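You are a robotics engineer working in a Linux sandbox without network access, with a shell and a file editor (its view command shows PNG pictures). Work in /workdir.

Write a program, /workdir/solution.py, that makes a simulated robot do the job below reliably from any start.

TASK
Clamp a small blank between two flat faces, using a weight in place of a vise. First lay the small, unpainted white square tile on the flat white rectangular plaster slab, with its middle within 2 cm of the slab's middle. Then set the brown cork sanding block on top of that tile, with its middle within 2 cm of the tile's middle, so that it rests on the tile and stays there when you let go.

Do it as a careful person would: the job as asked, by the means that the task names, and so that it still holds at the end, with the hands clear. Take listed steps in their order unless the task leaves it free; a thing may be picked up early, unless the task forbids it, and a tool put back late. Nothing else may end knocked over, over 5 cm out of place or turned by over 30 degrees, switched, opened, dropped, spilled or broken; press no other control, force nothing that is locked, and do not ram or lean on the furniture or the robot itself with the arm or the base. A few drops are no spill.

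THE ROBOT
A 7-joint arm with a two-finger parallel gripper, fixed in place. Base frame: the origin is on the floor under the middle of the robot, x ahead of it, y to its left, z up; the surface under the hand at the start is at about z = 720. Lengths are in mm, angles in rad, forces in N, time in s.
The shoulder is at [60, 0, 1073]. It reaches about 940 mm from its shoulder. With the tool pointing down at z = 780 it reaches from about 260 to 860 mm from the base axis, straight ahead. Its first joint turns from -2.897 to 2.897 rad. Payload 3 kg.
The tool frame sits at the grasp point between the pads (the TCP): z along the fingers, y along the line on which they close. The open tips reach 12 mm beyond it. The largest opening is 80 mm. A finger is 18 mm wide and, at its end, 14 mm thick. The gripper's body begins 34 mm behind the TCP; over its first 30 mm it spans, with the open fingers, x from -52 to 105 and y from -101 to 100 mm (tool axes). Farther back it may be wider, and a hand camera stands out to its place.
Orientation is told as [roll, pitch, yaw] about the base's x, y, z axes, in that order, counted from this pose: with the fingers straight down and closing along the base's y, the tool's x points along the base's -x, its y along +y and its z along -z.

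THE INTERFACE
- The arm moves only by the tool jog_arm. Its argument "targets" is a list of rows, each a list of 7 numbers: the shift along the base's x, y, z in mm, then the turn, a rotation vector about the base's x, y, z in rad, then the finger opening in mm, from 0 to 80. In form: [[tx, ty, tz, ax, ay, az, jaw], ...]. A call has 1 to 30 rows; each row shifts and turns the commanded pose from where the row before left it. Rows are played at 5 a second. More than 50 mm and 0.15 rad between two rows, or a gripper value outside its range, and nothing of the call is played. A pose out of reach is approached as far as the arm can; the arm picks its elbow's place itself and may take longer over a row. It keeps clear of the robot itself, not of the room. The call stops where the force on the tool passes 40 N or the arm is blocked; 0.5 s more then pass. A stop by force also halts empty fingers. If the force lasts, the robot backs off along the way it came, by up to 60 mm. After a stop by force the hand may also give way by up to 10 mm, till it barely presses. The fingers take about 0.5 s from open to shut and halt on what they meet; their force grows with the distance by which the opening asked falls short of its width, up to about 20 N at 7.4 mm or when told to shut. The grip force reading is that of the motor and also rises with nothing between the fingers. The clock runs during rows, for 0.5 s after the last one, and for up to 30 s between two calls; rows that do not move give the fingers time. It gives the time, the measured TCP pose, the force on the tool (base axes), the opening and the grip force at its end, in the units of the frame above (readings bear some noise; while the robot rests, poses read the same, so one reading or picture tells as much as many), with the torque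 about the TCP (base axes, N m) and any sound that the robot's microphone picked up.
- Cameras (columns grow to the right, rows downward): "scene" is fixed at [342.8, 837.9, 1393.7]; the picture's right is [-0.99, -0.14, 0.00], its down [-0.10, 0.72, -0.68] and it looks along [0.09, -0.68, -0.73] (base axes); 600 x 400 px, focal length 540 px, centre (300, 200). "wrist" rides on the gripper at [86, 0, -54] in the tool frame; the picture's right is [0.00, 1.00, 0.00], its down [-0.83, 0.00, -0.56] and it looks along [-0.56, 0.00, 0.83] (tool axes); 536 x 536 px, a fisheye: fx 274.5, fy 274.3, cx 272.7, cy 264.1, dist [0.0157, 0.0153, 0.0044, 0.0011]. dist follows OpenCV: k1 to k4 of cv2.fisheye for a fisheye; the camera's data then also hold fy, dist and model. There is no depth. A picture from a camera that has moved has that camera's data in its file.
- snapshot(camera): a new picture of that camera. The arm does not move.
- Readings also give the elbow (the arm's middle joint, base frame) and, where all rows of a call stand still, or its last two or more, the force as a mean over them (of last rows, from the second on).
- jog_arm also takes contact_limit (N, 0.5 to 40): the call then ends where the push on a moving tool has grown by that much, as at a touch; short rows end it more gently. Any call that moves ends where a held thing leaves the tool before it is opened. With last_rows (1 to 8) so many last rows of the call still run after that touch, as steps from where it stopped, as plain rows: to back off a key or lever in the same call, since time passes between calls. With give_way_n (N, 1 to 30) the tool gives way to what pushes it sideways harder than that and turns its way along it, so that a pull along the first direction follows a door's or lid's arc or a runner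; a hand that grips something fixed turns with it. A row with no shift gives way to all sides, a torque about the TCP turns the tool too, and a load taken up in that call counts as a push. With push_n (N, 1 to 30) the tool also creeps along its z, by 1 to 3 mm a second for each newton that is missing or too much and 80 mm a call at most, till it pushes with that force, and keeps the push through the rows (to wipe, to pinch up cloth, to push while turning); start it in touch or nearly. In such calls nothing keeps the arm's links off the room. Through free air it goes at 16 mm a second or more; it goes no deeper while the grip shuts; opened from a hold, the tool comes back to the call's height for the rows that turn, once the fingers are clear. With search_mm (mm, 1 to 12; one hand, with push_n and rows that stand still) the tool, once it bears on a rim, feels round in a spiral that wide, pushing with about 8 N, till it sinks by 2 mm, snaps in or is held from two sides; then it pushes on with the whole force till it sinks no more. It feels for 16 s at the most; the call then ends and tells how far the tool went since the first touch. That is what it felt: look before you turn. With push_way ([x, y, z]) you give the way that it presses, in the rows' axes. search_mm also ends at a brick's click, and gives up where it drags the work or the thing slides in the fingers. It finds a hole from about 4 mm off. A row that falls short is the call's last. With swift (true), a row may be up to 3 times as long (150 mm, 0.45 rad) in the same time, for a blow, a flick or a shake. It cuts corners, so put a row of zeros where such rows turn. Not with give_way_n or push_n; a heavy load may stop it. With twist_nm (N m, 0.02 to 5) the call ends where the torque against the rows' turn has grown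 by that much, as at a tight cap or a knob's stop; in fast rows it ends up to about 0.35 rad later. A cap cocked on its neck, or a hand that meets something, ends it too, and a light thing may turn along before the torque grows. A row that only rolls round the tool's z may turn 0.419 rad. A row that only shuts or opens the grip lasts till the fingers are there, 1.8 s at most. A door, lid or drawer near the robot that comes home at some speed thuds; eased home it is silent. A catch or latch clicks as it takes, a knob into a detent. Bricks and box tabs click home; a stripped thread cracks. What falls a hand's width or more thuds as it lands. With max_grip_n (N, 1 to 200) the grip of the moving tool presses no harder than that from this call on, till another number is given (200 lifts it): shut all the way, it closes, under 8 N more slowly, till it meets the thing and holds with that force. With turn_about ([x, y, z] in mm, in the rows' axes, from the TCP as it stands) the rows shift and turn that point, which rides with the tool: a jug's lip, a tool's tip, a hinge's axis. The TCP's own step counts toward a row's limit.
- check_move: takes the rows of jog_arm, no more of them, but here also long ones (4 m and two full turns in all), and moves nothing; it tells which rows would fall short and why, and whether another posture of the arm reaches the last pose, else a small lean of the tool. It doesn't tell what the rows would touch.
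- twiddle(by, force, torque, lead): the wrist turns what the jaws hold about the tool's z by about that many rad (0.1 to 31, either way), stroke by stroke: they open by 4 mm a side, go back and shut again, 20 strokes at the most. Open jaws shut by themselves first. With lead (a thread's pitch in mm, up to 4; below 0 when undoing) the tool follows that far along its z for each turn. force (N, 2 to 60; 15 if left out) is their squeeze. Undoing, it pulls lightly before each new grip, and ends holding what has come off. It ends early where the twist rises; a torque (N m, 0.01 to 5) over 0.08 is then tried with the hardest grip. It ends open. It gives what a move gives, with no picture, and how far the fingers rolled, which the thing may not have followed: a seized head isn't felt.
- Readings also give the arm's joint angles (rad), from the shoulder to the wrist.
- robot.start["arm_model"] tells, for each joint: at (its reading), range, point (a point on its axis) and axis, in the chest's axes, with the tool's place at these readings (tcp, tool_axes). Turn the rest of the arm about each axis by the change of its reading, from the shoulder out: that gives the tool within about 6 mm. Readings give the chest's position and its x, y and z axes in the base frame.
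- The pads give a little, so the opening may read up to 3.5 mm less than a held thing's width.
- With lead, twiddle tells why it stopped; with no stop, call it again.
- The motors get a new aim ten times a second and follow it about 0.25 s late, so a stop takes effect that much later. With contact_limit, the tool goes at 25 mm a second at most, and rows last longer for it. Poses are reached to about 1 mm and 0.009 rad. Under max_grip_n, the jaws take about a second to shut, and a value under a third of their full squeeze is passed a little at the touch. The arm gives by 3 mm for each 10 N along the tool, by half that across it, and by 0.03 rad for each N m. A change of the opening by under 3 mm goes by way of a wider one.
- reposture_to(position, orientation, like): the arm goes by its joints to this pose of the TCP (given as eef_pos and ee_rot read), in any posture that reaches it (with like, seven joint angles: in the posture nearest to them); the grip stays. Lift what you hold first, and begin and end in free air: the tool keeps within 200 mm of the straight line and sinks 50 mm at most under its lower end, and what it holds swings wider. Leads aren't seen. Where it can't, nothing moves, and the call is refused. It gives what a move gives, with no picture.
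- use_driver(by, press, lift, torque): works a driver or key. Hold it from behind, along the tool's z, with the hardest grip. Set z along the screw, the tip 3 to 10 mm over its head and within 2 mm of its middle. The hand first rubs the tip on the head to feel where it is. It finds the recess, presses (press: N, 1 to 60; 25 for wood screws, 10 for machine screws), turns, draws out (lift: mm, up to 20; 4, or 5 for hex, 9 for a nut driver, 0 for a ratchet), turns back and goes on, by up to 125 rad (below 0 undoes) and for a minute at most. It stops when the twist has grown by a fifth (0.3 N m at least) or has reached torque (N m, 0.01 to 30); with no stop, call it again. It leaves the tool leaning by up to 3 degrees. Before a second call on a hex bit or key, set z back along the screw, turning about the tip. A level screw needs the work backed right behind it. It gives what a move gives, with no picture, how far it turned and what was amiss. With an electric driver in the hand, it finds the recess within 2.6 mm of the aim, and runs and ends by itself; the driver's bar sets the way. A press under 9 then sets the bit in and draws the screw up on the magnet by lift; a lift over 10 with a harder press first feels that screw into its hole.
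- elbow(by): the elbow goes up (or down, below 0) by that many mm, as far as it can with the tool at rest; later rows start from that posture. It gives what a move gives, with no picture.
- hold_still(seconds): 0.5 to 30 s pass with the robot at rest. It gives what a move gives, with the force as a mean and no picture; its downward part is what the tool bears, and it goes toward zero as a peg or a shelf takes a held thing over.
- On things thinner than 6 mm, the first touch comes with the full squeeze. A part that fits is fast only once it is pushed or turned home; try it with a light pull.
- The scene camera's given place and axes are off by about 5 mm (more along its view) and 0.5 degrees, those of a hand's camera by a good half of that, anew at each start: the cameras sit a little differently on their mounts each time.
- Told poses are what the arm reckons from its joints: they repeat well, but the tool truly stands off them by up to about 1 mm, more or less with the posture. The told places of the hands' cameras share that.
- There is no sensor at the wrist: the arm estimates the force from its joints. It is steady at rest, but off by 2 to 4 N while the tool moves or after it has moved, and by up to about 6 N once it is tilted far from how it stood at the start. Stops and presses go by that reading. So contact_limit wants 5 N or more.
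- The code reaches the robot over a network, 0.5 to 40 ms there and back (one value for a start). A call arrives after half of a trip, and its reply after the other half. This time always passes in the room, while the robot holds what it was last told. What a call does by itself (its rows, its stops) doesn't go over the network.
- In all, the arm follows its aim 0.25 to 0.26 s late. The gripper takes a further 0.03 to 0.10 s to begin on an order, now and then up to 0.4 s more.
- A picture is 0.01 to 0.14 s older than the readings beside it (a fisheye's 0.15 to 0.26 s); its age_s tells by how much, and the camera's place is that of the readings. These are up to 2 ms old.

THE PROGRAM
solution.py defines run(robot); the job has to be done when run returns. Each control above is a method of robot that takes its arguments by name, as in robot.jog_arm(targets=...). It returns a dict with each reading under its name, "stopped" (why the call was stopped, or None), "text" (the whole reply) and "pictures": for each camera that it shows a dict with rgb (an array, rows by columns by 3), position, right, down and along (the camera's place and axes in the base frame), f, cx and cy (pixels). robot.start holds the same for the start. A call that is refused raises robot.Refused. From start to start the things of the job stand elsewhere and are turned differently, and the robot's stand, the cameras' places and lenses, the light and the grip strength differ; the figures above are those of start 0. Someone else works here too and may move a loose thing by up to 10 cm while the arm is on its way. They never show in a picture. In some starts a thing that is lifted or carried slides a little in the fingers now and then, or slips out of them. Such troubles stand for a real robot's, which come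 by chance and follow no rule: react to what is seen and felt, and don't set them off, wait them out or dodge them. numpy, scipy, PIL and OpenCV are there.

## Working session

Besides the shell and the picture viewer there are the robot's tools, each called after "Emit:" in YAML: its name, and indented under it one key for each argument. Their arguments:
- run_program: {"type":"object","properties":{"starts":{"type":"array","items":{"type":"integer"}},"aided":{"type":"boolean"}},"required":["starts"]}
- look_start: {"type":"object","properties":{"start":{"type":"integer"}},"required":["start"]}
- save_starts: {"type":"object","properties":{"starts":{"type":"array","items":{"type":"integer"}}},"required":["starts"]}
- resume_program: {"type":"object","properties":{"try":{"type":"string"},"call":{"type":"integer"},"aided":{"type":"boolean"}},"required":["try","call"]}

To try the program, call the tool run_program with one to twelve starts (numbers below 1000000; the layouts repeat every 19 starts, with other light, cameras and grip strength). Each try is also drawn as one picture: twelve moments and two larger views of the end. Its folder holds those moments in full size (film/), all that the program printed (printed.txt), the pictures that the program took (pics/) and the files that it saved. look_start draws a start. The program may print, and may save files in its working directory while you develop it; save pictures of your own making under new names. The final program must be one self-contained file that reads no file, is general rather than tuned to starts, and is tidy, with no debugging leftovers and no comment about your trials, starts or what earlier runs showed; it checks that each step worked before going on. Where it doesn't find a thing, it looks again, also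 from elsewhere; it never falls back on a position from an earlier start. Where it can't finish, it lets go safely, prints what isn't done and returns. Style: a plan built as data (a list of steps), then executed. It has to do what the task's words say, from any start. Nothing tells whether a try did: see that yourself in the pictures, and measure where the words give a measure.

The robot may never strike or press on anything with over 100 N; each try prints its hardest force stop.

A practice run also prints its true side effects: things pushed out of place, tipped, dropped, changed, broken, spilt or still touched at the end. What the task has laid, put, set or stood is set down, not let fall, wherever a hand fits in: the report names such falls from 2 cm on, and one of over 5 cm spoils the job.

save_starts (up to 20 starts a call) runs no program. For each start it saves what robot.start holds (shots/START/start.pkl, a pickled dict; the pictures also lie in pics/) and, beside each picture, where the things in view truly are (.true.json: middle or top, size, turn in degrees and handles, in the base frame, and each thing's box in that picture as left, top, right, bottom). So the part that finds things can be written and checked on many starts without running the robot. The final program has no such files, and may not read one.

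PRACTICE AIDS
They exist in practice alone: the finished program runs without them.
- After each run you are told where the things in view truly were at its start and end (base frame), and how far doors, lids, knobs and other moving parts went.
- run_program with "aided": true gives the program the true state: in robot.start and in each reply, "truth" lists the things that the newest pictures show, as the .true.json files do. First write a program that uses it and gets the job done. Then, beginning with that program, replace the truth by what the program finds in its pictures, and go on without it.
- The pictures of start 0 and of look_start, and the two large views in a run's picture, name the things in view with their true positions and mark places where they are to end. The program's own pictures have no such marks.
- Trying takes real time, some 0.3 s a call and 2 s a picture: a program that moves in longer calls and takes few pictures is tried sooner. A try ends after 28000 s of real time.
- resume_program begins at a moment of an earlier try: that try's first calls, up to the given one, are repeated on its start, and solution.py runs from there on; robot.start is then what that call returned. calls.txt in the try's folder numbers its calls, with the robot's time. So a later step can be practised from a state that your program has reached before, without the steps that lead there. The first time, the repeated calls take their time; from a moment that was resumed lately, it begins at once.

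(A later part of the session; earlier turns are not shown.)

```bash
cd /workdir && cut -c1-220 runs/021_start130/trace.txt | sed -n 8,40p; echo; cut -c1-220 runs/021_start158/trace.txt | sed -n 8,62p
```

```text
mount [ 0.  -0.9  1.1]  err [1.9 0.5 0.2] -0.6 truetilt 0
    see tile: [711.5 416.4 727. ] y69 t0.0 s0.91 v1.00 c0.46 err [-9.5  4.4 -0. ] -1.1 truetilt 0
  #5 t16.1 pick/approach/find/confirm/hover/move/follow rows8 [700.6, 409.3, 849.2] [0.002, 0.0, 1.689] w80.0 F[-0.8, 1.2, -0.4] q4,6,7 [1.185, 1.04, -0.956]  
  #6 snap wrist pick/approach/find/confirm/look/snapshot
    fit slab_unmoved slab: moved [ 3.4 -4.2 -0. ] inhand [  82.8   94.9 -122.2] [32.8 -0.1  0. ] s0.97 v0.77 c0.48 err [ 5.3 -3.7  0.2] -0.5 truetilt 0
    see tile: [722.7 413.4 727.2] y72 t0.0 s1.00 v1.00 c0.37 err [1.7 1.4 0.2] 1.6 truetilt 0
    grasp tile polar [780.71   0.56 735.18   0.69   0.    -0.06] stretch 697 crowd [1.17, 2.26, 1.17, 2.26]
  #7 t18.6 pick/approach/move/follow rows7 [721.5, 413.0, 840.0] [-0.002, -0.061, 1.248] w46.0 F[-1.1, 1.8, 1.0] q4,6,7 [1.103, 0.995, -0.583]  
  #8 snap wrist pick/approach/lies_flat/look/snapshot
    fit slab_unmoved slab: moved [-0.7  1.1  0.3] inhand [  21.   145.9 -113.7] [57.9  3.   1.7] s1.00 v1.00 c0.54 err [1.2 1.7 0.5] -0.6 truetilt 0
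    see tile: [721.6 413.7 727.3] y71 t0.0 s1.00 v1.00 c0.41 err [0.6 1.7 0.3] 0.7 truetilt 0
  #9 t20.4 pick/move/follow rows4 [722.5, 413.0, 790.9] [-0.003, -0.061, 1.239] w46.0 F[-1.7, -0.1, 2.7] q4,6,7 [1.061, 0.941, -0.578]  
  #10 t24.8 pick/lower/follow rows19 [721.5, 413.7, 735.8] [-0.003, -0.061, 1.231] w46.0 F[0.1, 2.2, 2.2] q4,6,7 [0.983, 0.897, -0.574]  
  #11 t26.1 pick/close/follow rows3 [721.5, 413.7, 735.7] [-0.003, -0.061, 1.231] w28.4 F[-0.5, 1.5, 2.1] q4,6,7 [0.983, 0.897, -0.574]  
  #12 snap wrist pick/look/snapshot
  #13 t27.5 pick/rise/move/follow rows4 [721.1, 413.2, 800.9] [0.002, -0.058, 1.23] w28.4 F[-0.4, 2.0, 2.0] q4,6,7 [1.072, 0.956, -0.571]  
  #14 t29.6 place/aim/carry/move/follow rows8 [641.0, 524.1, 808.9] [-0.003, -0.059, 0.686] w28.4 F[0.3, -1.0, 1.3] q4,6,7 [1.084, 0.937, 0.141]  
  #15 snap wrist place/aim/lies_flat/look/snapshot
    see slab: [593.2 485.8 726.5] y130 t0.0 s1.00 v1.00 c0.56 err [ 2.2  1.8 -0.5] -0.4 truetilt 0
  #16 t31.4 place/move/follow rows4 [593.6, 485.0, 800.7] [-0.003, -0.062, 0.677] w28.4 F[1.9, 2.7, -0.3] q4,6,7 [1.506, 0.726, 0.192]  
  #17 t32.5 place/move/follow rows3 [592.6, 486.7, 769.2] [-0.003, -0.063, 0.688] w28.4 F[1.3, 1.1, 0.9] q4,6,7 [1.478, 0.689, 0.19]  
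  #18 t36.4 place/lower/follow rows20 [593.5, 485.7, 749.6] [-0.004, -0.061, 0.686] w28.4 F[0.2, 0.2, 3.3] q4,6,7 [1.457, 0.668, 0.19] STOP stopped in row 16: the force on the tool changed by as much as was asked; the co
  #19 t37.8 place/lower/follow rows7 [593.3, 485.8, 749.6] [-0.004, -0.061, 0.686] w28.4 F[0.6, 1.3, 2.0] q4,6,7 [1.459, 0.668, 0.19] STOP stopped in row 4: the force on the tool changed by as much as was asked; the comm
  #20 snap wrist place/seated/look/snapshot
    fit slab_unmoved slab: moved [ 0.7 -0.4 -0.6] inhand [ -1.3  -0.7 -23.6] [90.3  3.5 -0.3] s1.00 v0.69 c0.24 err [ 2.9  1.3 -1. ] -0.4 truetilt 0
  #21 t39.0 place/let_go/open/follow rows3 [593.2, 485.8, 749.5] [-0.004, -0.061, 0.686] w46.4 F[0.2, 0.7, 1.2] q4,6,7 [1.459, 0.668, 0.19]  
  #22 t40.7 place/let_go/rise/move/follow rows6 [592.4, 485.5, 849.8] [-0.004, -0.063, 0.688] w46.4 F[0.8, -0.1, 0.0] q4,6,7 [1.531, 0.794, 0.175]  
  #24 t43.2 check/find/confirm/hover/move/follow rows2 [592.9, 485.6, 849.5] [0.002, 0.003, 0.679] w46.4 F[1.7, 1.0, 0.7] q4,6,7 [1.454, 0.902, 0.164]  
  #25 snap wrist check/find/confirm/look/snapshot
    see slab: [592.7 484.7 727. ] y129 t0.1 s1.00 v1.00 c0.45 err [ 1.7  0.7 -0. ] -0.6 truetilt 0
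  #26 t44.6 check/find/confirm/hover/move/follow rows2 [594.0, 486.0, 850.9] [0.002, 0.002, 0.679] w46.4 F[-0.2, 1.3, 2.6] q4,6,7 [1.449, 0.906, 0.162]  
  #27 snap wrist check/find/confirm/look/snapshot
    fit slab_unmoved slab: moved [ 0.2 -0.  -0.3] inhand [  -1.4   -0.6 -124.2] [90.5 -0.2  0.1] s1.00 v1.00 c0.49 err [ 1.9  0.7 -0.3] -0.6 truetilt 0

mount [ 3.9  1.5 -0.4]  err [-2.2  1.1  0. ] -0.2 truetilt 0
    see tile: [291.4 771.9 727.1] y6 t0.0 s1.00 v1.00 c0.69 err [-4.6  3.9  0.1] 1.1 truetilt 0
  #5 t13.4 pick/approach/find/confirm/hover/move/follow rows9 [278.7, 728.5, 850.4] [0.007, -0.002, 1.007] w80.0 F[-0.4, -0.9, -0.3] q4,6,7 [1.196, 1.011, 0.353]  
  #6 snap wrist pick/approach/find/confirm/look/snapshot
    fit slab_unmoved slab: moved [ 4.5 -0.   0.3] inhand [ -46.9  158.3 -124. ] [105.1   0.2   0.4] s0.99 v0.72 c0.36 err [2.3 1.1 0.4] -0.2 truetilt 0
    see tile: [295.3 770.4 727.2] y6 t0.0 s1.00 v1.00 c0.32 err [-0.7  2.4  0.2] 0.5 truetilt 0
    grasp tile polar [804.42   1.27 735.54   0.39   0.    -0.18] stretch 699 crowd [1.16, 1.12, 1.16, 1.12]
  #7 t16.7 pick/approach/move/follow rows11 [295.0, 769.4, 839.9] [-0.005, -0.177, 1.665] w46.0 F[-1.5, -0.9, -0.6] q4,6,7 [1.082, 0.869, -0.297]  
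  #8 snap wrist pick/approach/lies_flat/look/snapshot
    fit slab_unmoved slab: moved [-1.2 -0.7  0.2] inhand [   0.9  180.9 -113.7] [67.4  9.5  3.6] s1.00 v0.82 c0.43 err [-3.5  0.5  0.2] 0.1 truetilt 0
    see tile: [292.3 769.1 727.6] y5 t0.0 s1.00 v1.00 c0.38 err [-3.7  1.1  0.6] -0.4 truetilt 0
  #9 t18.5 pick/move/follow rows4 [292.4, 768.2, 790.6] [0.002, -0.183, 1.655] w46.0 F[-0.2, -0.2, 1.1] q4,6,7 [1.061, 0.801, -0.288]  
  #10 t22.9 pick/lower/follow rows19 [292.6, 767.3, 734.9] [0.001, -0.182, 1.646] w46.0 F[-0.5, 0.5, 1.2] q4,6,7 [0.969, 0.763, -0.29]  
  #11 t24.2 pick/close/follow rows3 [292.8, 767.3, 735.1] [0.001, -0.182, 1.646] w0.0 F[-0.4, 0.5, 1.2] q4,6,7 [0.969, 0.763, -0.29]  
Could not pick up the tile: the fingers closed to 0 mm, not on the tile's sides.
  #12 t25.5 free_hand/let_go/open/follow rows3 [292.7, 767.3, 735.1] [0.001, -0.182, 1.646] w46.3 F[-0.6, 0.1, 0.9] q4,6,7 [0.969, 0.763, -0.29]  
  #13 t27.4 free_hand/let_go/rise/move/follow rows7 [293.1, 767.5, 850.0] [0.001, -0.182, 1.646] w46.3 F[0.1, 0.2, -2.0] q4,6,7 [1.115, 0.862, -0.278]  
  #14 t28.7 pick/approach/find/confirm/hover/move/follow rows4 [279.8, 727.5, 850.5] [-0.005, 0.002, 1.648] w46.3 F[-1.7, 0.7, 0.4] q4,6,7 [1.194, 1.025, -0.236]  
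  #15 snap wrist pick/approach/find/confirm/look/snapshot
    fit slab_unmoved slab: moved [-1.  -0.9  0.5] inhand [  58.6  162.7 -122. ] [68.6  0.  -0.3] s1.00 v1.00 c0.29 err [-3.3  0.2  0.6] 0.0 truetilt 0
    see tile: [307.8 828.6 727.3] y87 t0.0 s1.00 v0.95 c0.37 err [-2.2  0.6  0.3] -0.6 truetilt 0
  #16 t30.2 pick/approach/find/confirm/hover/move/follow rows2 [277.3, 728.3, 849.6] [0.0, -0.006, 1.648] w46.3 F[0.3, 0.6, -0.2] q4,6,7 [1.199, 1.018, -0.236]  
  #17 snap wrist pick/approach/find/confirm/look/snapshot
    fit slab_unmoved slab: moved [-0.7 -0.1  0.7] inhand [  57.5  159.2 -122.2] [68.4  0.3  0.1] s1.00 v1.00 c0.28 err [-2.9  1.   0.8] -0.2 truetilt 0
    see tile: [307.9 829.  727.4] y88 t0.0 s1.00 v0.88 c0.35 err [-2.1  1.   0.4] -0.4 truetilt 0
    grasp tile polar [861.73   1.28 736.62   3.14  -0.     0.54] stretch 710 crowd [8.16, 0.52, 8.16, 0.52]
  #18 t37.2 pick/approach/move/follow rows30 [301.8, 808.7, 841.6] [0.005, 0.452, -2.318] w52.2 F[0.1, -0.7, 0.2] q4,6,7 [1.016, 0.723, -2.227]  
  #19 t39.9 pick/approach/move/follow rows11 [307.1, 825.4, 839.6] [0.005, 0.543, -1.861] w52.2 F[0.2, -1.7, 0.2] q4,6,7 [1.016, 0.524, -2.751]  
  #20 snap wrist pick/approach/lies_flat/look/snapshot
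    fit slab_unmoved slab: moved [ 0.  -1.1  0. ] inhand [ 148.3 -169.5  -41.1] [-90.3  31.2  -0.1] s0.97 v0.38 c0.39 err [-2.2 -0.   0. ] -0.0 truetilt 0
    see tile: [309.4 826.4 727.7] y88 t0.0 s1.00 v1.00 c0.59 err [-0.6 -1.6  0.7] 0.4 truetilt 0
  #21 t41.8 pick/move/follow rows4 [308.3, 822.5, 790.1] [0.005, 0.541, -1.843] w52.2 F[-1.5, -0.8, 0.7] q4,6,7 [0.944, 0.48, -2.782]  
  #22 t46.1 pick/lower/follow rows18 [308.1, 824.0, 742.3] [-0.009, 0.541, -1.85] w52.2 F[-0.9, -1.6, 0.7] q4,6,7 [0.777, 0.473, -2.845] STOP stopped in row 18: the force on the tool changed by as much as was asked; the 
  #23 t47.3 pick/lower/follow rows2 [309.0, 822.0, 742.6] [-0.005, 0.539, -1.853] w52.2 F[-0.1, -1.4, 0.0] q4,6,7 [0.799, 0.468, -2.827] STOP stopped in row 2: the force on the tool changed by as much as was asked; the c
  #24 t48.2 pick/move/follow rows2 [308.6, 821.7, 743.2] [-0.002, 0.539, -1.852] w52.2 F[0.2, -1.3, -1.0] q4,6,7 [0.808, 0.464, -2.82]  
  #25 t49.5 pick/close/follow rows3 [308.6, 821.8, 743.3] [0.0, 0.539, -1.852] w26.5 F[0.5, -2.0, -0.9] q4,6,7 [0.808, 0.464, -2.82]  
  #26 snap wrist pick/look/snapshot
  #27 t50.9 pick/rise/move/follow rows4 [307.7, 821.6, 808.5] [0.0, 0.539, -1.852] w26.5 F[-0.7, -1.5, -0.4] q4,6,7 [0.993, 0.487, -2.77]  
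  #28 t54.0 place/aim/carry/move/follow rows13 [95.5, 711.0, 816.4] [0.007, 0.539, -1.871] w26.5 F[0.6, -2.2, -0.7] q4,6,7 [1.758, 0.23, -1.864]  
  #29 snap wrist place/aim/lies_flat/look/snapshot
    see slab: [115.4 772.  727.1] y163 t0.0 s1.00 v1.00 c0.58 err [-1.6 -1.   0.1] -0.1 truetilt 0
  #30 t55.7 place/move/follow rows4 [114.6, 766.6, 807.5] [-0.003, 0.543, -1.876] w26.5 F[-0.1, -1.7, 0.3] q4,6,7 [1.522, 0.311, -2.077]  
  #31 t56.8 place/move/follow rows3 [114.1, 767.9, 777.7] [-0.002, 0.543, -1.876] w26.5 F[0.2, -2.3, -1.0] q4,6,7 [1.471, 0.284, -2.042]  
  #32 t61.1 place/lower/follow rows21 [114.2, 768.0, 757.2] [0.003, 0.536, -1.873] w26.5 F[-0.5, -0.9, -0.8] q4,6,7 [1.435, 0.279, -2.033] STOP stopped in row 19: the force on the tool changed by as much as was asked; th
  #33 t62.4 place/lower/follow rows7 [115.2, 767.4, 757.0] [0.003, 0.536, -1.873] w26.5 F[-0.2, -1.1, 1.0] q4,6,7 [1.436, 0.278, -2.032] STOP stopped in row 4: the force on the tool changed by as much as was asked; the c
  #34 snap wrist place/seated/look/snapshot
    fit slab_unmoved slab: moved [ 0.8  0.7 -0.3] inhand [ 10.8  -0.7 -28.7] [-89.5  30.7  -0.4] s1.00 v0.60 c0.57 err [-0.8 -0.3 -0.2] 0.0 truetilt 0
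  #35 t63.8 place/let_go/open/follow rows3 [115.2, 767.4, 757.0] [0.003, 0.536, -1.873] w52.5 F[-0.1, -2.0, -0.2] q4,6,7 [1.436, 0.278, -2.032]  
  #36 t65.5 place/let_go/rise/move/follow rows6 [115.4, 766.7, 849.5] [0.003, 0.536, -1.873] w52.5 F[-0.8, -0.9, -1.7] q4,6,7 [1.567, 0.368, -2.145]  
  #38 t69.2 check/find/confirm/hover/move/follow rows8 [113.7, 758.3, 850.4] [0.0, -0.002, -1.878] w52.5 F[-1.0, 0.1, -1.3] q4,6,7 [1.166, 1.107, -2.642]  
  #39 snap wrist check/find/confirm/look/snapshot
    see slab: [116.  772.2 727.4] y163 t0.1 s1.00 v1.00 c0.61 err [-1.  -0.8  0.4] -0.1 truetilt 0
  #40 t70.4 check/find/confirm/hover/move/follow rows2 [115.6, 758.4, 849.6] [0.0, -0.002, -1.878] w52.5 F[-1.0, 0.8, -0.5] q4,6,7 [1.166, 1.105, -2.644]  
  #41 snap wrist check/find/confirm/look/snapshot
    fit slab_unmoved slab: moved [0.3 1.  0.1] inhand [ -14.5   -3.9 -122.1] [-89.5   0.1   0. ] s1.00 v1.00 c0.59 err [-0.8  0.2  0.4] -0.1 truetilt 0
```

```bash
cd /workdir && cp dev/core.py solution.py && cp dev/core.py dev/core_022.py && python -m py_compile solution.py && awk 'length>120' solution.py | wc -l; tail -22 solution.py
```

```text
0
        return [index for index, other in enumerate(PLAN) if other.things[0] is thing]

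    return steps_for(step.things[1])[-1] if isinstance(trouble, BaseAstray) else steps_for(step.things[0])[0]


def run(robot):
    job = Job(robot)
    index, patience = 0, MAX_SETBACKS
    while index < len(PLAN) and patience > 0:
        step = PLAN[index]
        try:
            step.action(job, *step.things)
            index += 1
        except (Setback, robot.Refused) as trouble:
            print(f"Could not {step.title}: {trouble}.")
            patience -= 7 if isinstance(trouble, DeadEnd) else 1
            job.free_hand()
            index = resume_at(step, trouble)
    if index < len(PLAN):
        print("Not done: " + "; ".join(step.title for step in PLAN[index:]) + ".")
    else:
        print("Done: the tile is clamped between the slab and the block.")
```

Emit:
run_program:
  starts: [200,201,202,203,204,205,206,207,208,209,210,211]

```text
start 200: the program ran to its end; ended at 109 s after 66 calls; force stops 0; side effects: none; picture: runs/022_start200/film.png
truly, at the start (base frame, mm): blank tile middle [574.0, 441.0, 727.0], turned -127.0 degrees; plaster plaque middle [578.0, 184.0, 727.0], turned -93.0 degrees; sanding block middle [390.0, 454.0, 735.0], turned 125.0 degrees; casting tray middle [721.0, 56.0, 732.0], turned 45.0 degrees
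truly, at the end (base frame, mm): plaster plaque middle [578.0, 184.0, 727.0], turned -93.0 degrees; sanding block middle [581.0, 182.0, 763.0], turned 87.0 degrees; casting tray middle [721.0, 56.0, 732.0], turned 45.0 degrees; blank dish middle [878.0, 196.0, 734.0], turned 51.0 degrees; paint pot cap middle [764.0, 509.0, 757.0], turned 45.0 degrees; paint pot middle [764.0, 509.0, 740.0], turned 45.0 degrees; paint pot cap middle [834.0, 530.0, 757.0], turned 75.0 degrees; paint pot middle [834.0, 530.0, 740.0], turned 75.0 degrees
The tile rests on the slab, 3 mm from its middle.
Could not set the block on the tile: it slipped out of the fingers.
The block rests on the tile, 1 mm from its middle.
Done: the tile is clamped between the slab and the block.

start 201: the program ran to its end; ended at 82 s after 48 calls; force stops 0; side effects: none; picture: runs/022_start201/film.png
truly, at the start (base frame, mm): blank tile middle [564.0, 266.0, 727.0], turned 142.0 degrees; plaster plaque middle [588.0, 449.0, 727.0], turned 159.0 degrees; sanding block middle [450.0, 180.0, 735.0], turned 125.0 degrees; casting tray middle [651.0, 56.0, 732.0], turned 45.0 degrees
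truly, at the end (base frame, mm): plaster plaque middle [588.0, 449.0, 727.0], turned 159.0 degrees; sanding block middle [587.0, 448.0, 763.0], turned 158.0 degrees; paint pot cap middle [693.0, 509.0, 757.0], turned 45.0 degrees; paint pot middle [693.0, 509.0, 740.0], turned 45.0 degrees; paint pot cap middle [764.0, 530.0, 757.0], turned 75.0 degrees; paint pot middle [764.0, 530.0, 740.0], turned 75.0 degrees; paint pot cap middle [764.0, 608.0, 757.0], turned 105.0 degrees; paint pot middle [764.0, 608.0, 740.0], turned 105.0 degrees; paint pot cap middle [842.0, 629.0, 757.0], turned 135.0 degrees; paint pot middle [842.0, 629.0, 740.0], turned 135.0 degrees; flattened carton middle [917.0, 382.0, 722.0], turned 45.0 degrees; blank dish middle [807.0, 196.0, 734.0], turned 51.0 degrees; newspaper middle [954.0, 394.0, 726.0], its own corners [[921.0, 286.0, 724.0], [1066.0, 408.0, 722.0], [985.0, 503.0, 729.0], [868.0, 358.0, 756.0]], 94% lying open; tissue middle [967.0, 386.0, 725.0], its own corners [[946.0, 346.0, 725.0], [1010.0, 402.0, 724.0], [989.0, 426.0, 725.0], [925.0, 370.0, 725.0]], 100% lying open; casting tray middle [651.0, 56.0, 732.0], turned 45.0 degrees
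The tile rests on the slab, 2 mm from its middle.
The block rests on the tile, 1 mm from its middle.
Done: the tile is clamped between the slab and the block.

start 202: the program ran to its end; ended at 79 s after 48 calls; force stops 0; side effects: none; picture: runs/022_start202/film.png
truly, at the start (base frame, mm): blank tile middle [579.0, 391.0, 727.0], turned 155.0 degrees; plaster plaque middle [697.0, 316.0, 727.0], turned 133.0 degrees; sanding block middle [459.0, 43.0, 735.0], turned 125.0 degrees; casting tray middle [686.0, 21.0, 732.0], turned 45.0 degrees; paint pot cap middle [728.0, 474.0, 757.0], turned 45.0 degrees; paint pot middle [728.0, 474.0, 740.0], turned 45.0 degrees; blank dish middle [843.0, 160.0, 734.0], turned 51.0 degrees
truly, at the end (base frame, mm): plaster plaque middle [697.0, 316.0, 727.0], turned 133.0 degrees; sanding block middle [697.0, 315.0, 763.0], turned 133.0 degrees; paint pot cap middle [728.0, 474.0, 757.0], turned 45.0 degrees; paint pot middle [728.0, 474.0, 740.0], turned 45.0 degrees; paint pot cap middle [799.0, 495.0, 757.0], turned 75.0 degrees; paint pot middle [799.0, 495.0, 740.0], turned 75.0 degrees; blank dish middle [843.0, 160.0, 734.0], turned 51.0 degrees; flattened carton middle [952.0, 347.0, 722.0], turned 45.0 degrees; paint pot cap middle [799.0, 573.0, 757.0], turned 105.0 degrees; paint pot middle [799.0, 573.0, 740.0], turned 105.0 degrees; newspaper middle [989.0, 359.0, 726.0], its own corners [[956.0, 251.0, 724.0], [1101.0, 373.0, 722.0], [1021.0, 468.0, 729.0], [903.0, 323.0, 756.0]], 94% lying open; casting tray middle [686.0, 21.0, 732.0], turned 45.0 degrees; tissue middle [1003.0, 351.0, 725.0], its own corners [[981.0, 311.0, 725.0], [1045.0, 367.0, 724.0], [1024.0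, 391.0, 725.0], [960.0, 335.0, 725.0]], 100% lying open; paint pot cap middle [877.0, 594.0, 757.0], turned 135.0 degrees; paint pot middle [877.0, 594.0, 740.0], turned 135.0 degrees; glue bottle cap middle [990.0, 549.0, 802.0], turned -165.0 degrees
The tile rests on the slab, 2 mm from its middle.
The block rests on the tile, 1 mm from its middle.
Done: the tile is clamped between the slab and the block.

start 203: the program ran to its end; ended at 102 s after 60 calls; force stops 0; side effects: none; picture: runs/022_start203/film.png
truly, at the start (base frame, mm): blank tile middle [598.0, 215.0, 727.0], turned -113.0 degrees; plaster plaque middle [569.0, 505.0, 727.0], turned -56.0 degrees; sanding block middle [725.0, 327.0, 735.0], turned 125.0 degrees; casting tray middle [686.0, 21.0, 732.0], turned 45.0 degrees
truly, at the end (base frame, mm): plaster plaque middle [569.0, 505.0, 727.0], turned -56.0 degrees; sanding block middle [572.0, 504.0, 763.0], turned 124.0 degrees; paint pot cap middle [728.0, 474.0, 757.0], turned 45.0 degrees; paint pot middle [728.0, 474.0, 740.0], turned 45.0 degrees; paint pot cap middle [799.0, 495.0, 757.0], turned 75.0 degrees; paint pot cap middle [799.0, 573.0, 757.0], turned 105.0 degrees; paint pot middle [799.0, 495.0, 740.0], turned 75.0 degrees; paint pot middle [799.0, 573.0, 740.0], turned 105.0 degrees; paint pot cap middle [877.0, 594.0, 757.0], turned 135.0 degrees; paint pot middle [877.0, 594.0, 740.0], turned 135.0 degrees; glue bottle cap middle [990.0, 549.0, 802.0], turned -165.0 degrees; flattened carton middle [953.0, 347.0, 722.0], turned 45.0 degrees; glue bottle middle [990.0, 549.0, 761.0], turned -165.0 degrees
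Could not pick up the tile: the fingers closed to 0 mm, not on the tile's sides.
The tile rests on the slab, 4 mm from its middle.
The block rests on the tile, 1 mm from its middle.
Done: the tile is clamped between the slab and the block.

start 204: the program ran to its end; ended at 125 s after 74 calls; force stops 0; side effects: none; picture: runs/022_start204/film.png
truly, at the start (base frame, mm): blank tile middle [560.0, 362.0, 727.0], turned -28.0 degrees; plaster plaque middle [442.0, 401.0, 727.0], turned 31.0 degrees; sanding block middle [354.0, 281.0, 735.0], turned 125.0 degrees
truly, at the end (base frame, mm): plaster plaque middle [442.0, 401.0, 727.0], turned 30.0 degrees; sanding block middle [442.0, 403.0, 763.0], turned -149.0 degrees; paint pot cap middle [764.0, 509.0, 757.0], turned 45.0 degrees; paint pot middle [764.0, 509.0, 740.0], turned 45.0 degrees; paint pot cap middle [834.0, 530.0, 757.0], turned 75.0 degrees; paint pot middle [834.0, 530.0, 740.0], turned 75.0 degrees; paint pot cap middle [834.0, 608.0, 757.0], turned 105.0 degrees
Could not pick up the tile: the fingers closed to 0 mm, not on the tile's sides.
The tile rests on the slab, 1 mm from its middle.
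Could not pick up the block: it slipped out of the fingers.
The block rests on the tile, 1 mm from its middle.
Done: the tile is clamped between the slab and the block.

start 205: the program ran to its end; ended at 106 s after 59 calls; force stops 0; side effects: none; picture: runs/022_start205/film.png
truly, at the start (base frame, mm): blank tile middle [681.0, 398.0, 727.0], turned 37.0 degrees; plaster plaque middle [655.0, 561.0, 727.0], turned 48.0 degrees; sanding block middle [296.0, 326.0, 735.0], turned 125.0 degrees; casting tray middle [686.0, 21.0, 732.0], turned 45.0 degrees; blank dish middle [843.0, 160.0, 734.0], turned 51.0 degrees
truly, at the end (base frame, mm): plaster plaque middle [655.0, 561.0, 727.0], turned 48.0 degrees; sanding block middle [655.0, 561.0, 763.0], turned -132.0 degrees; paint pot cap middle [728.0, 474.0, 757.0], turned 45.0 degrees; paint pot middle [728.0, 474.0, 740.0], turned 45.0 degrees; paint pot cap middle [799.0, 495.0, 757.0], turned 75.0 degrees; paint pot cap middle [799.0, 573.0, 757.0], turned 105.0 degrees; paint pot middle [799.0, 495.0, 740.0], turned 75.0 degrees; paint pot middle [799.0, 573.0, 740.0], turned 105.0 degrees; paint pot cap middle [877.0, 594.0, 757.0], turned 135.0 degrees; flattened carton middle [953.0, 347.0, 722.0], turned 45.0 degrees; newspaper middle [989.0, 358.0, 726.0], its own corners [[956.0, 250.0, 724.0], [1101.0, 373.0, 722.0], [1021.0, 468.0, 729.0], [903.0, 322.0, 756.0]], 94% lying open; blank dish middle [843.0, 160.0, 734.0], turned 51.0 degrees
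Could not pick up the tile: the fingers closed to 0 mm, not on the tile's sides.
The tile rests on the slab, 2 mm from its middle.
The block rests on the tile, 2 mm from its middle.
Done: the tile is clamped between the slab and the block.

start 206: the program ran to its end; ended at 99 s after 60 calls; force stops 0; side effects: none; picture: runs/022_start206/film.png
truly, at the start (base frame, mm): blank tile middle [721.0, 412.0, 727.0], turned -19.0 degrees; plaster plaque middle [591.0, 484.0, 727.0], turned 130.0 degrees; sanding block middle [473.0, 292.0, 735.0], turned 125.0 degrees; casting tray middle [721.0, -14.0, 732.0], turned 45.0 degrees
truly, at the end (base frame, mm): plaster plaque middle [591.0, 484.0, 727.0], turned 130.0 degrees; sanding block middle [592.0, 484.0, 763.0], turned 129.0 degrees; paint pot cap middle [764.0, 438.0, 757.0], turned 45.0 degrees; paint pot middle [764.0, 438.0, 740.0], turned 45.0 degrees; paint pot cap middle [834.0, 460.0, 757.0], turned 75.0 degrees; paint pot cap middle [834.0, 537.0, 757.0], turned 105.0 degrees; paint pot middle [834.0, 460.0, 740.0], turned 75.0 degrees; paint pot middle [834.0, 537.0, 740.0], turned 105.0 degrees; flattened carton middle [988.0, 312.0, 722.0], turned 45.0 degrees
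The tile rests on the slab, 2 mm from its middle.
Could not pick up the block: the fingers closed to 0 mm, not on the block's sides.
The block rests on the tile, 1 mm from its middle.
Done: the tile is clamped between the slab and the block.

start 207: the program ran to its end; ended at 91 s after 49 calls; force stops 0; side effects: none; picture: runs/022_start207/film.png
truly, at the start (base frame, mm): blank tile middle [832.0, 225.0, 727.0], turned 93.0 degrees; plaster plaque middle [660.0, 308.0, 727.0], turned -144.0 degrees; sanding block middle [555.0, 503.0, 735.0], turned 125.0 degrees
truly, at the end (base frame, mm): plaster plaque middle [660.0, 308.0, 727.0], turned -144.0 degrees; sanding block middle [661.0, 306.0, 763.0], turned 36.0 degrees; paint pot cap middle [799.0, 474.0, 757.0], turned 45.0 degrees; paint pot middle [799.0, 474.0, 740.0], turned 45.0 degrees; paint pot cap middle [870.0, 495.0, 757.0], turned 75.0 degrees; paint pot middle [870.0, 495.0, 740.0], turned 75.0 degrees; blank dish middle [913.0, 160.0, 734.0], turned 51.0 degrees; casting tray middle [757.0, 21.0, 732.0], turned 45.0 degrees; paint pot cap middle [870.0, 573.0, 757.0], turned 105.0 degrees; paint pot middle [870.0, 573.0, 740.0], turned 105.0 degrees; flattened carton middle [1023.0, 347.0, 722.0], turned 45.0 degrees; paint pot cap middle [948.0, 594.0, 757.0], turned 135.0 degrees; newspaper middle [1060.0, 359.0, 726.0], its own corners [[1027.0, 251.0, 724.0], [1172.0, 373.0, 722.0], [1091.0, 468.0, 729.0], [974.0, 323.0, 756.0]], 94% lying open; paint pot middle [948.0, 594.0, 740.0], turned 135.0 degrees; tissue middle [1073.0, 351.0, 725.0], its own corners [[1052.0, 311.0, 725.0], [1116.0, 367.0, 724.0], [1095.0, 391.0, 725.0], [1031.0, 335.0, 725.0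]], 100% lying open
The tile rests on the slab, 3 mm from its middle.
The block rests on the tile, 0 mm from its middle.
Done: the tile is clamped between the slab and the block.

start 208: the program ran to its end; ended at 124 s after 68 calls; force stops 0; side effects: none; picture: runs/022_start208/film.png
truly, at the start (base frame, mm): blank tile middle [730.0, 254.0, 727.0], turned 105.0 degrees; plaster plaque middle [495.0, 447.0, 727.0], turned 173.0 degrees; sanding block middle [637.0, 221.0, 735.0], turned 125.0 degrees; casting tray middle [721.0, 56.0, 732.0], turned 45.0 degrees; blank dish middle [878.0, 196.0, 734.0], turned 51.0 degrees
truly, at the end (base frame, mm): plaster plaque middle [495.0, 447.0, 727.0], turned 173.0 degrees; sanding block middle [494.0, 449.0, 763.0], turned 174.0 degrees; paint pot cap middle [764.0, 509.0, 757.0], turned 45.0 degrees; paint pot middle [764.0, 509.0, 740.0], turned 45.0 degrees; paint pot cap middle [834.0, 530.0, 757.0], turned 75.0 degrees; paint pot middle [834.0, 530.0, 740.0], turned 75.0 degrees; paint pot cap middle [835.0, 608.0, 757.0], turned 105.0 degrees
Could not lay the tile on the slab: it slipped out of the fingers.
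The tile rests on the slab, 3 mm from its middle.
The block rests on the tile, 1 mm from its middle.
Done: the tile is clamped between the slab and the block.

start 209: the program ran to its end; ended at 181 s after 104 calls; force stops 0; side effects: none; picture: runs/022_start209/film.png
truly, at the start (base frame, mm): blank tile middle [680.0, 281.0, 727.0], turned -138.0 degrees; plaster plaque middle [549.0, 448.0, 727.0], turned 38.0 degrees; sanding block middle [373.0, 305.0, 735.0], turned 125.0 degrees; casting tray middle [651.0, 57.0, 732.0], turned 45.0 degrees
truly, at the end (base frame, mm): plaster plaque middle [549.0, 448.0, 727.0], turned 38.0 degrees; sanding block middle [551.0, 448.0, 763.0], turned -142.0 degrees; paint pot cap middle [693.0, 509.0, 757.0], turned 45.0 degrees; paint pot middle [693.0, 509.0, 740.0], turned 45.0 degrees; paint pot cap middle [764.0, 530.0, 757.0], turned 75.0 degrees; paint pot middle [764.0, 530.0, 740.0], turned 75.0 degrees; paint pot cap middle [764.0, 608.0, 757.0], turned 105.0 degrees; paint pot middle [764.0, 608.0, 740.0], turned 105.0 degrees; flattened carton middle [917.0, 383.0, 722.0], turned 45.0 degrees; casting tray middle [651.0, 57.0, 732.0], turned 45.0 degrees; newspaper middle [954.0, 394.0, 726.0], its own corners [[921.0, 286.0, 724.0], [1066.0, 409.0, 722.0], [985.0, 504.0, 729.0], [868.0, 358.0, 756.0]], 94% lying open; tissue middle [967.0, 386.0, 725.0], its own corners [[946.0, 346.0, 725.0], [1010.0, 402.0, 724.0], [989.0, 426.0, 725.0], [925.0, 370.0, 725.0]], 100% lying open
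The tile rests on the slab, 2 mm from its middle.
Could not set the block on the tile: it slipped out of the fingers.
Could not pick up the block: it slipped out of the fingers.
Could not pick up the block: it slipped out of the fingers.
Could not set the block on the tile: it slipped out of the fingers.
The block rests on the tile, 3 mm from its middle.
Done: the tile is clamped between the slab and the block.

start 210: the program ran to its end; ended at 82 s after 48 calls; force stops 0; side effects: none; picture: runs/022_start210/film.png
truly, at the start (base frame, mm): blank tile middle [781.0, 255.0, 727.0], turned -59.0 degrees; plaster plaque middle [577.0, 400.0, 727.0], turned -31.0 degrees; sanding block middle [385.0, 233.0, 735.0], turned 125.0 degrees
truly, at the end (base frame, mm): plaster plaque middle [577.0, 400.0, 727.0], turned -31.0 degrees; sanding block middle [575.0, 399.0, 763.0], turned 149.0 degrees; paint pot cap middle [728.0, 474.0, 757.0], turned 45.0 degrees; paint pot middle [728.0, 474.0, 740.0], turned 45.0 degrees; paint pot cap middle [799.0, 495.0, 757.0], turned 75.0 degrees; paint pot middle [799.0, 495.0, 740.0], turned 75.0 degrees; paint pot cap middle [799.0, 573.0, 757.0], turned 105.0 degrees; paint pot middle [799.0, 573.0, 740.0], turned 105.0 degrees; paint pot cap middle [877.0, 594.0, 757.0], turned 135.0 degrees; paint pot middle [877.0, 594.0, 740.0], turned 135.0 degrees; blank dish middle [843.0, 160.0, 734.0], turned 51.0 degrees; flattened carton middle [953.0, 347.0, 722.0], turned 45.0 degrees; casting tray middle [686.0, 21.0, 732.0], turned 45.0 degrees; newspaper middle [989.0, 358.0, 726.0], its own corners [[956.0, 250.0, 724.0], [1101.0, 373.0, 722.0], [1021.0, 468.0, 729.0], [903.0, 322.0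, 756.0]], 94% lying open; glue bottle cap middle [990.0, 549.0, 802.0], turned -165.0 degrees; tissue middle [1003.0, 351.0, 725.0], its own corners [[981.0, 311.0, 725.0], [1045.0, 366.0, 724.0], [1024.0, 390.0, 725.0], [960.0, 335.0, 725.0]], 100% lying open
The tile rests on the slab, 1 mm from its middle.
The block rests on the tile, 1 mm from its middle.
Done: the tile is clamped between the slab and the block.

start 211: the program ran to its end; ended at 80 s after 48 calls; force stops 0; side effects: none; picture: runs/022_start211/film.png
truly, at the start (base frame, mm): blank tile middle [404.0, -148.0, 727.0], turned -87.0 degrees; plaster plaque middle [645.0, -67.0, 727.0], turned -112.0 degrees; sanding block middle [510.0, -157.0, 735.0], turned 80.0 degrees; paint pot cap middle [800.0, -180.0, 757.0], turned 0.0 degrees; paint pot middle [800.0, -180.0, 740.0], turned 0.0 degrees
truly, at the end (base frame, mm): plaster plaque middle [645.0, -67.0, 727.0], turned -112.0 degrees; sanding block middle [645.0, -70.0, 763.0], turned 68.0 degrees; paint pot cap middle [800.0, -180.0, 757.0], turned 0.0 degrees; paint pot middle [800.0, -180.0, 740.0], turned 0.0 degrees; paint pot cap middle [865.0, -215.0, 757.0], turned 30.0 degrees; paint pot middle [865.0, -215.0, 740.0], turned 30.0 degrees; paint pot cap middle [920.0, -160.0, 757.0], turned 60.0 degrees; paint pot middle [920.0, -160.0, 740.0], turned 60.0 degrees; paint pot cap middle [990.0, -200.0, 757.0], turned 90.0 degrees; paint pot middle [990.0, -200.0, 740.0], turned 90.0 degrees; blank dish middle [659.0, -482.0, 734.0], turned 6.0 degrees
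The tile rests on the slab, 3 mm from its middle.
The block rests on the tile, 1 mm from its middle.
Done: the tile is clamped between the slab and the block.
```

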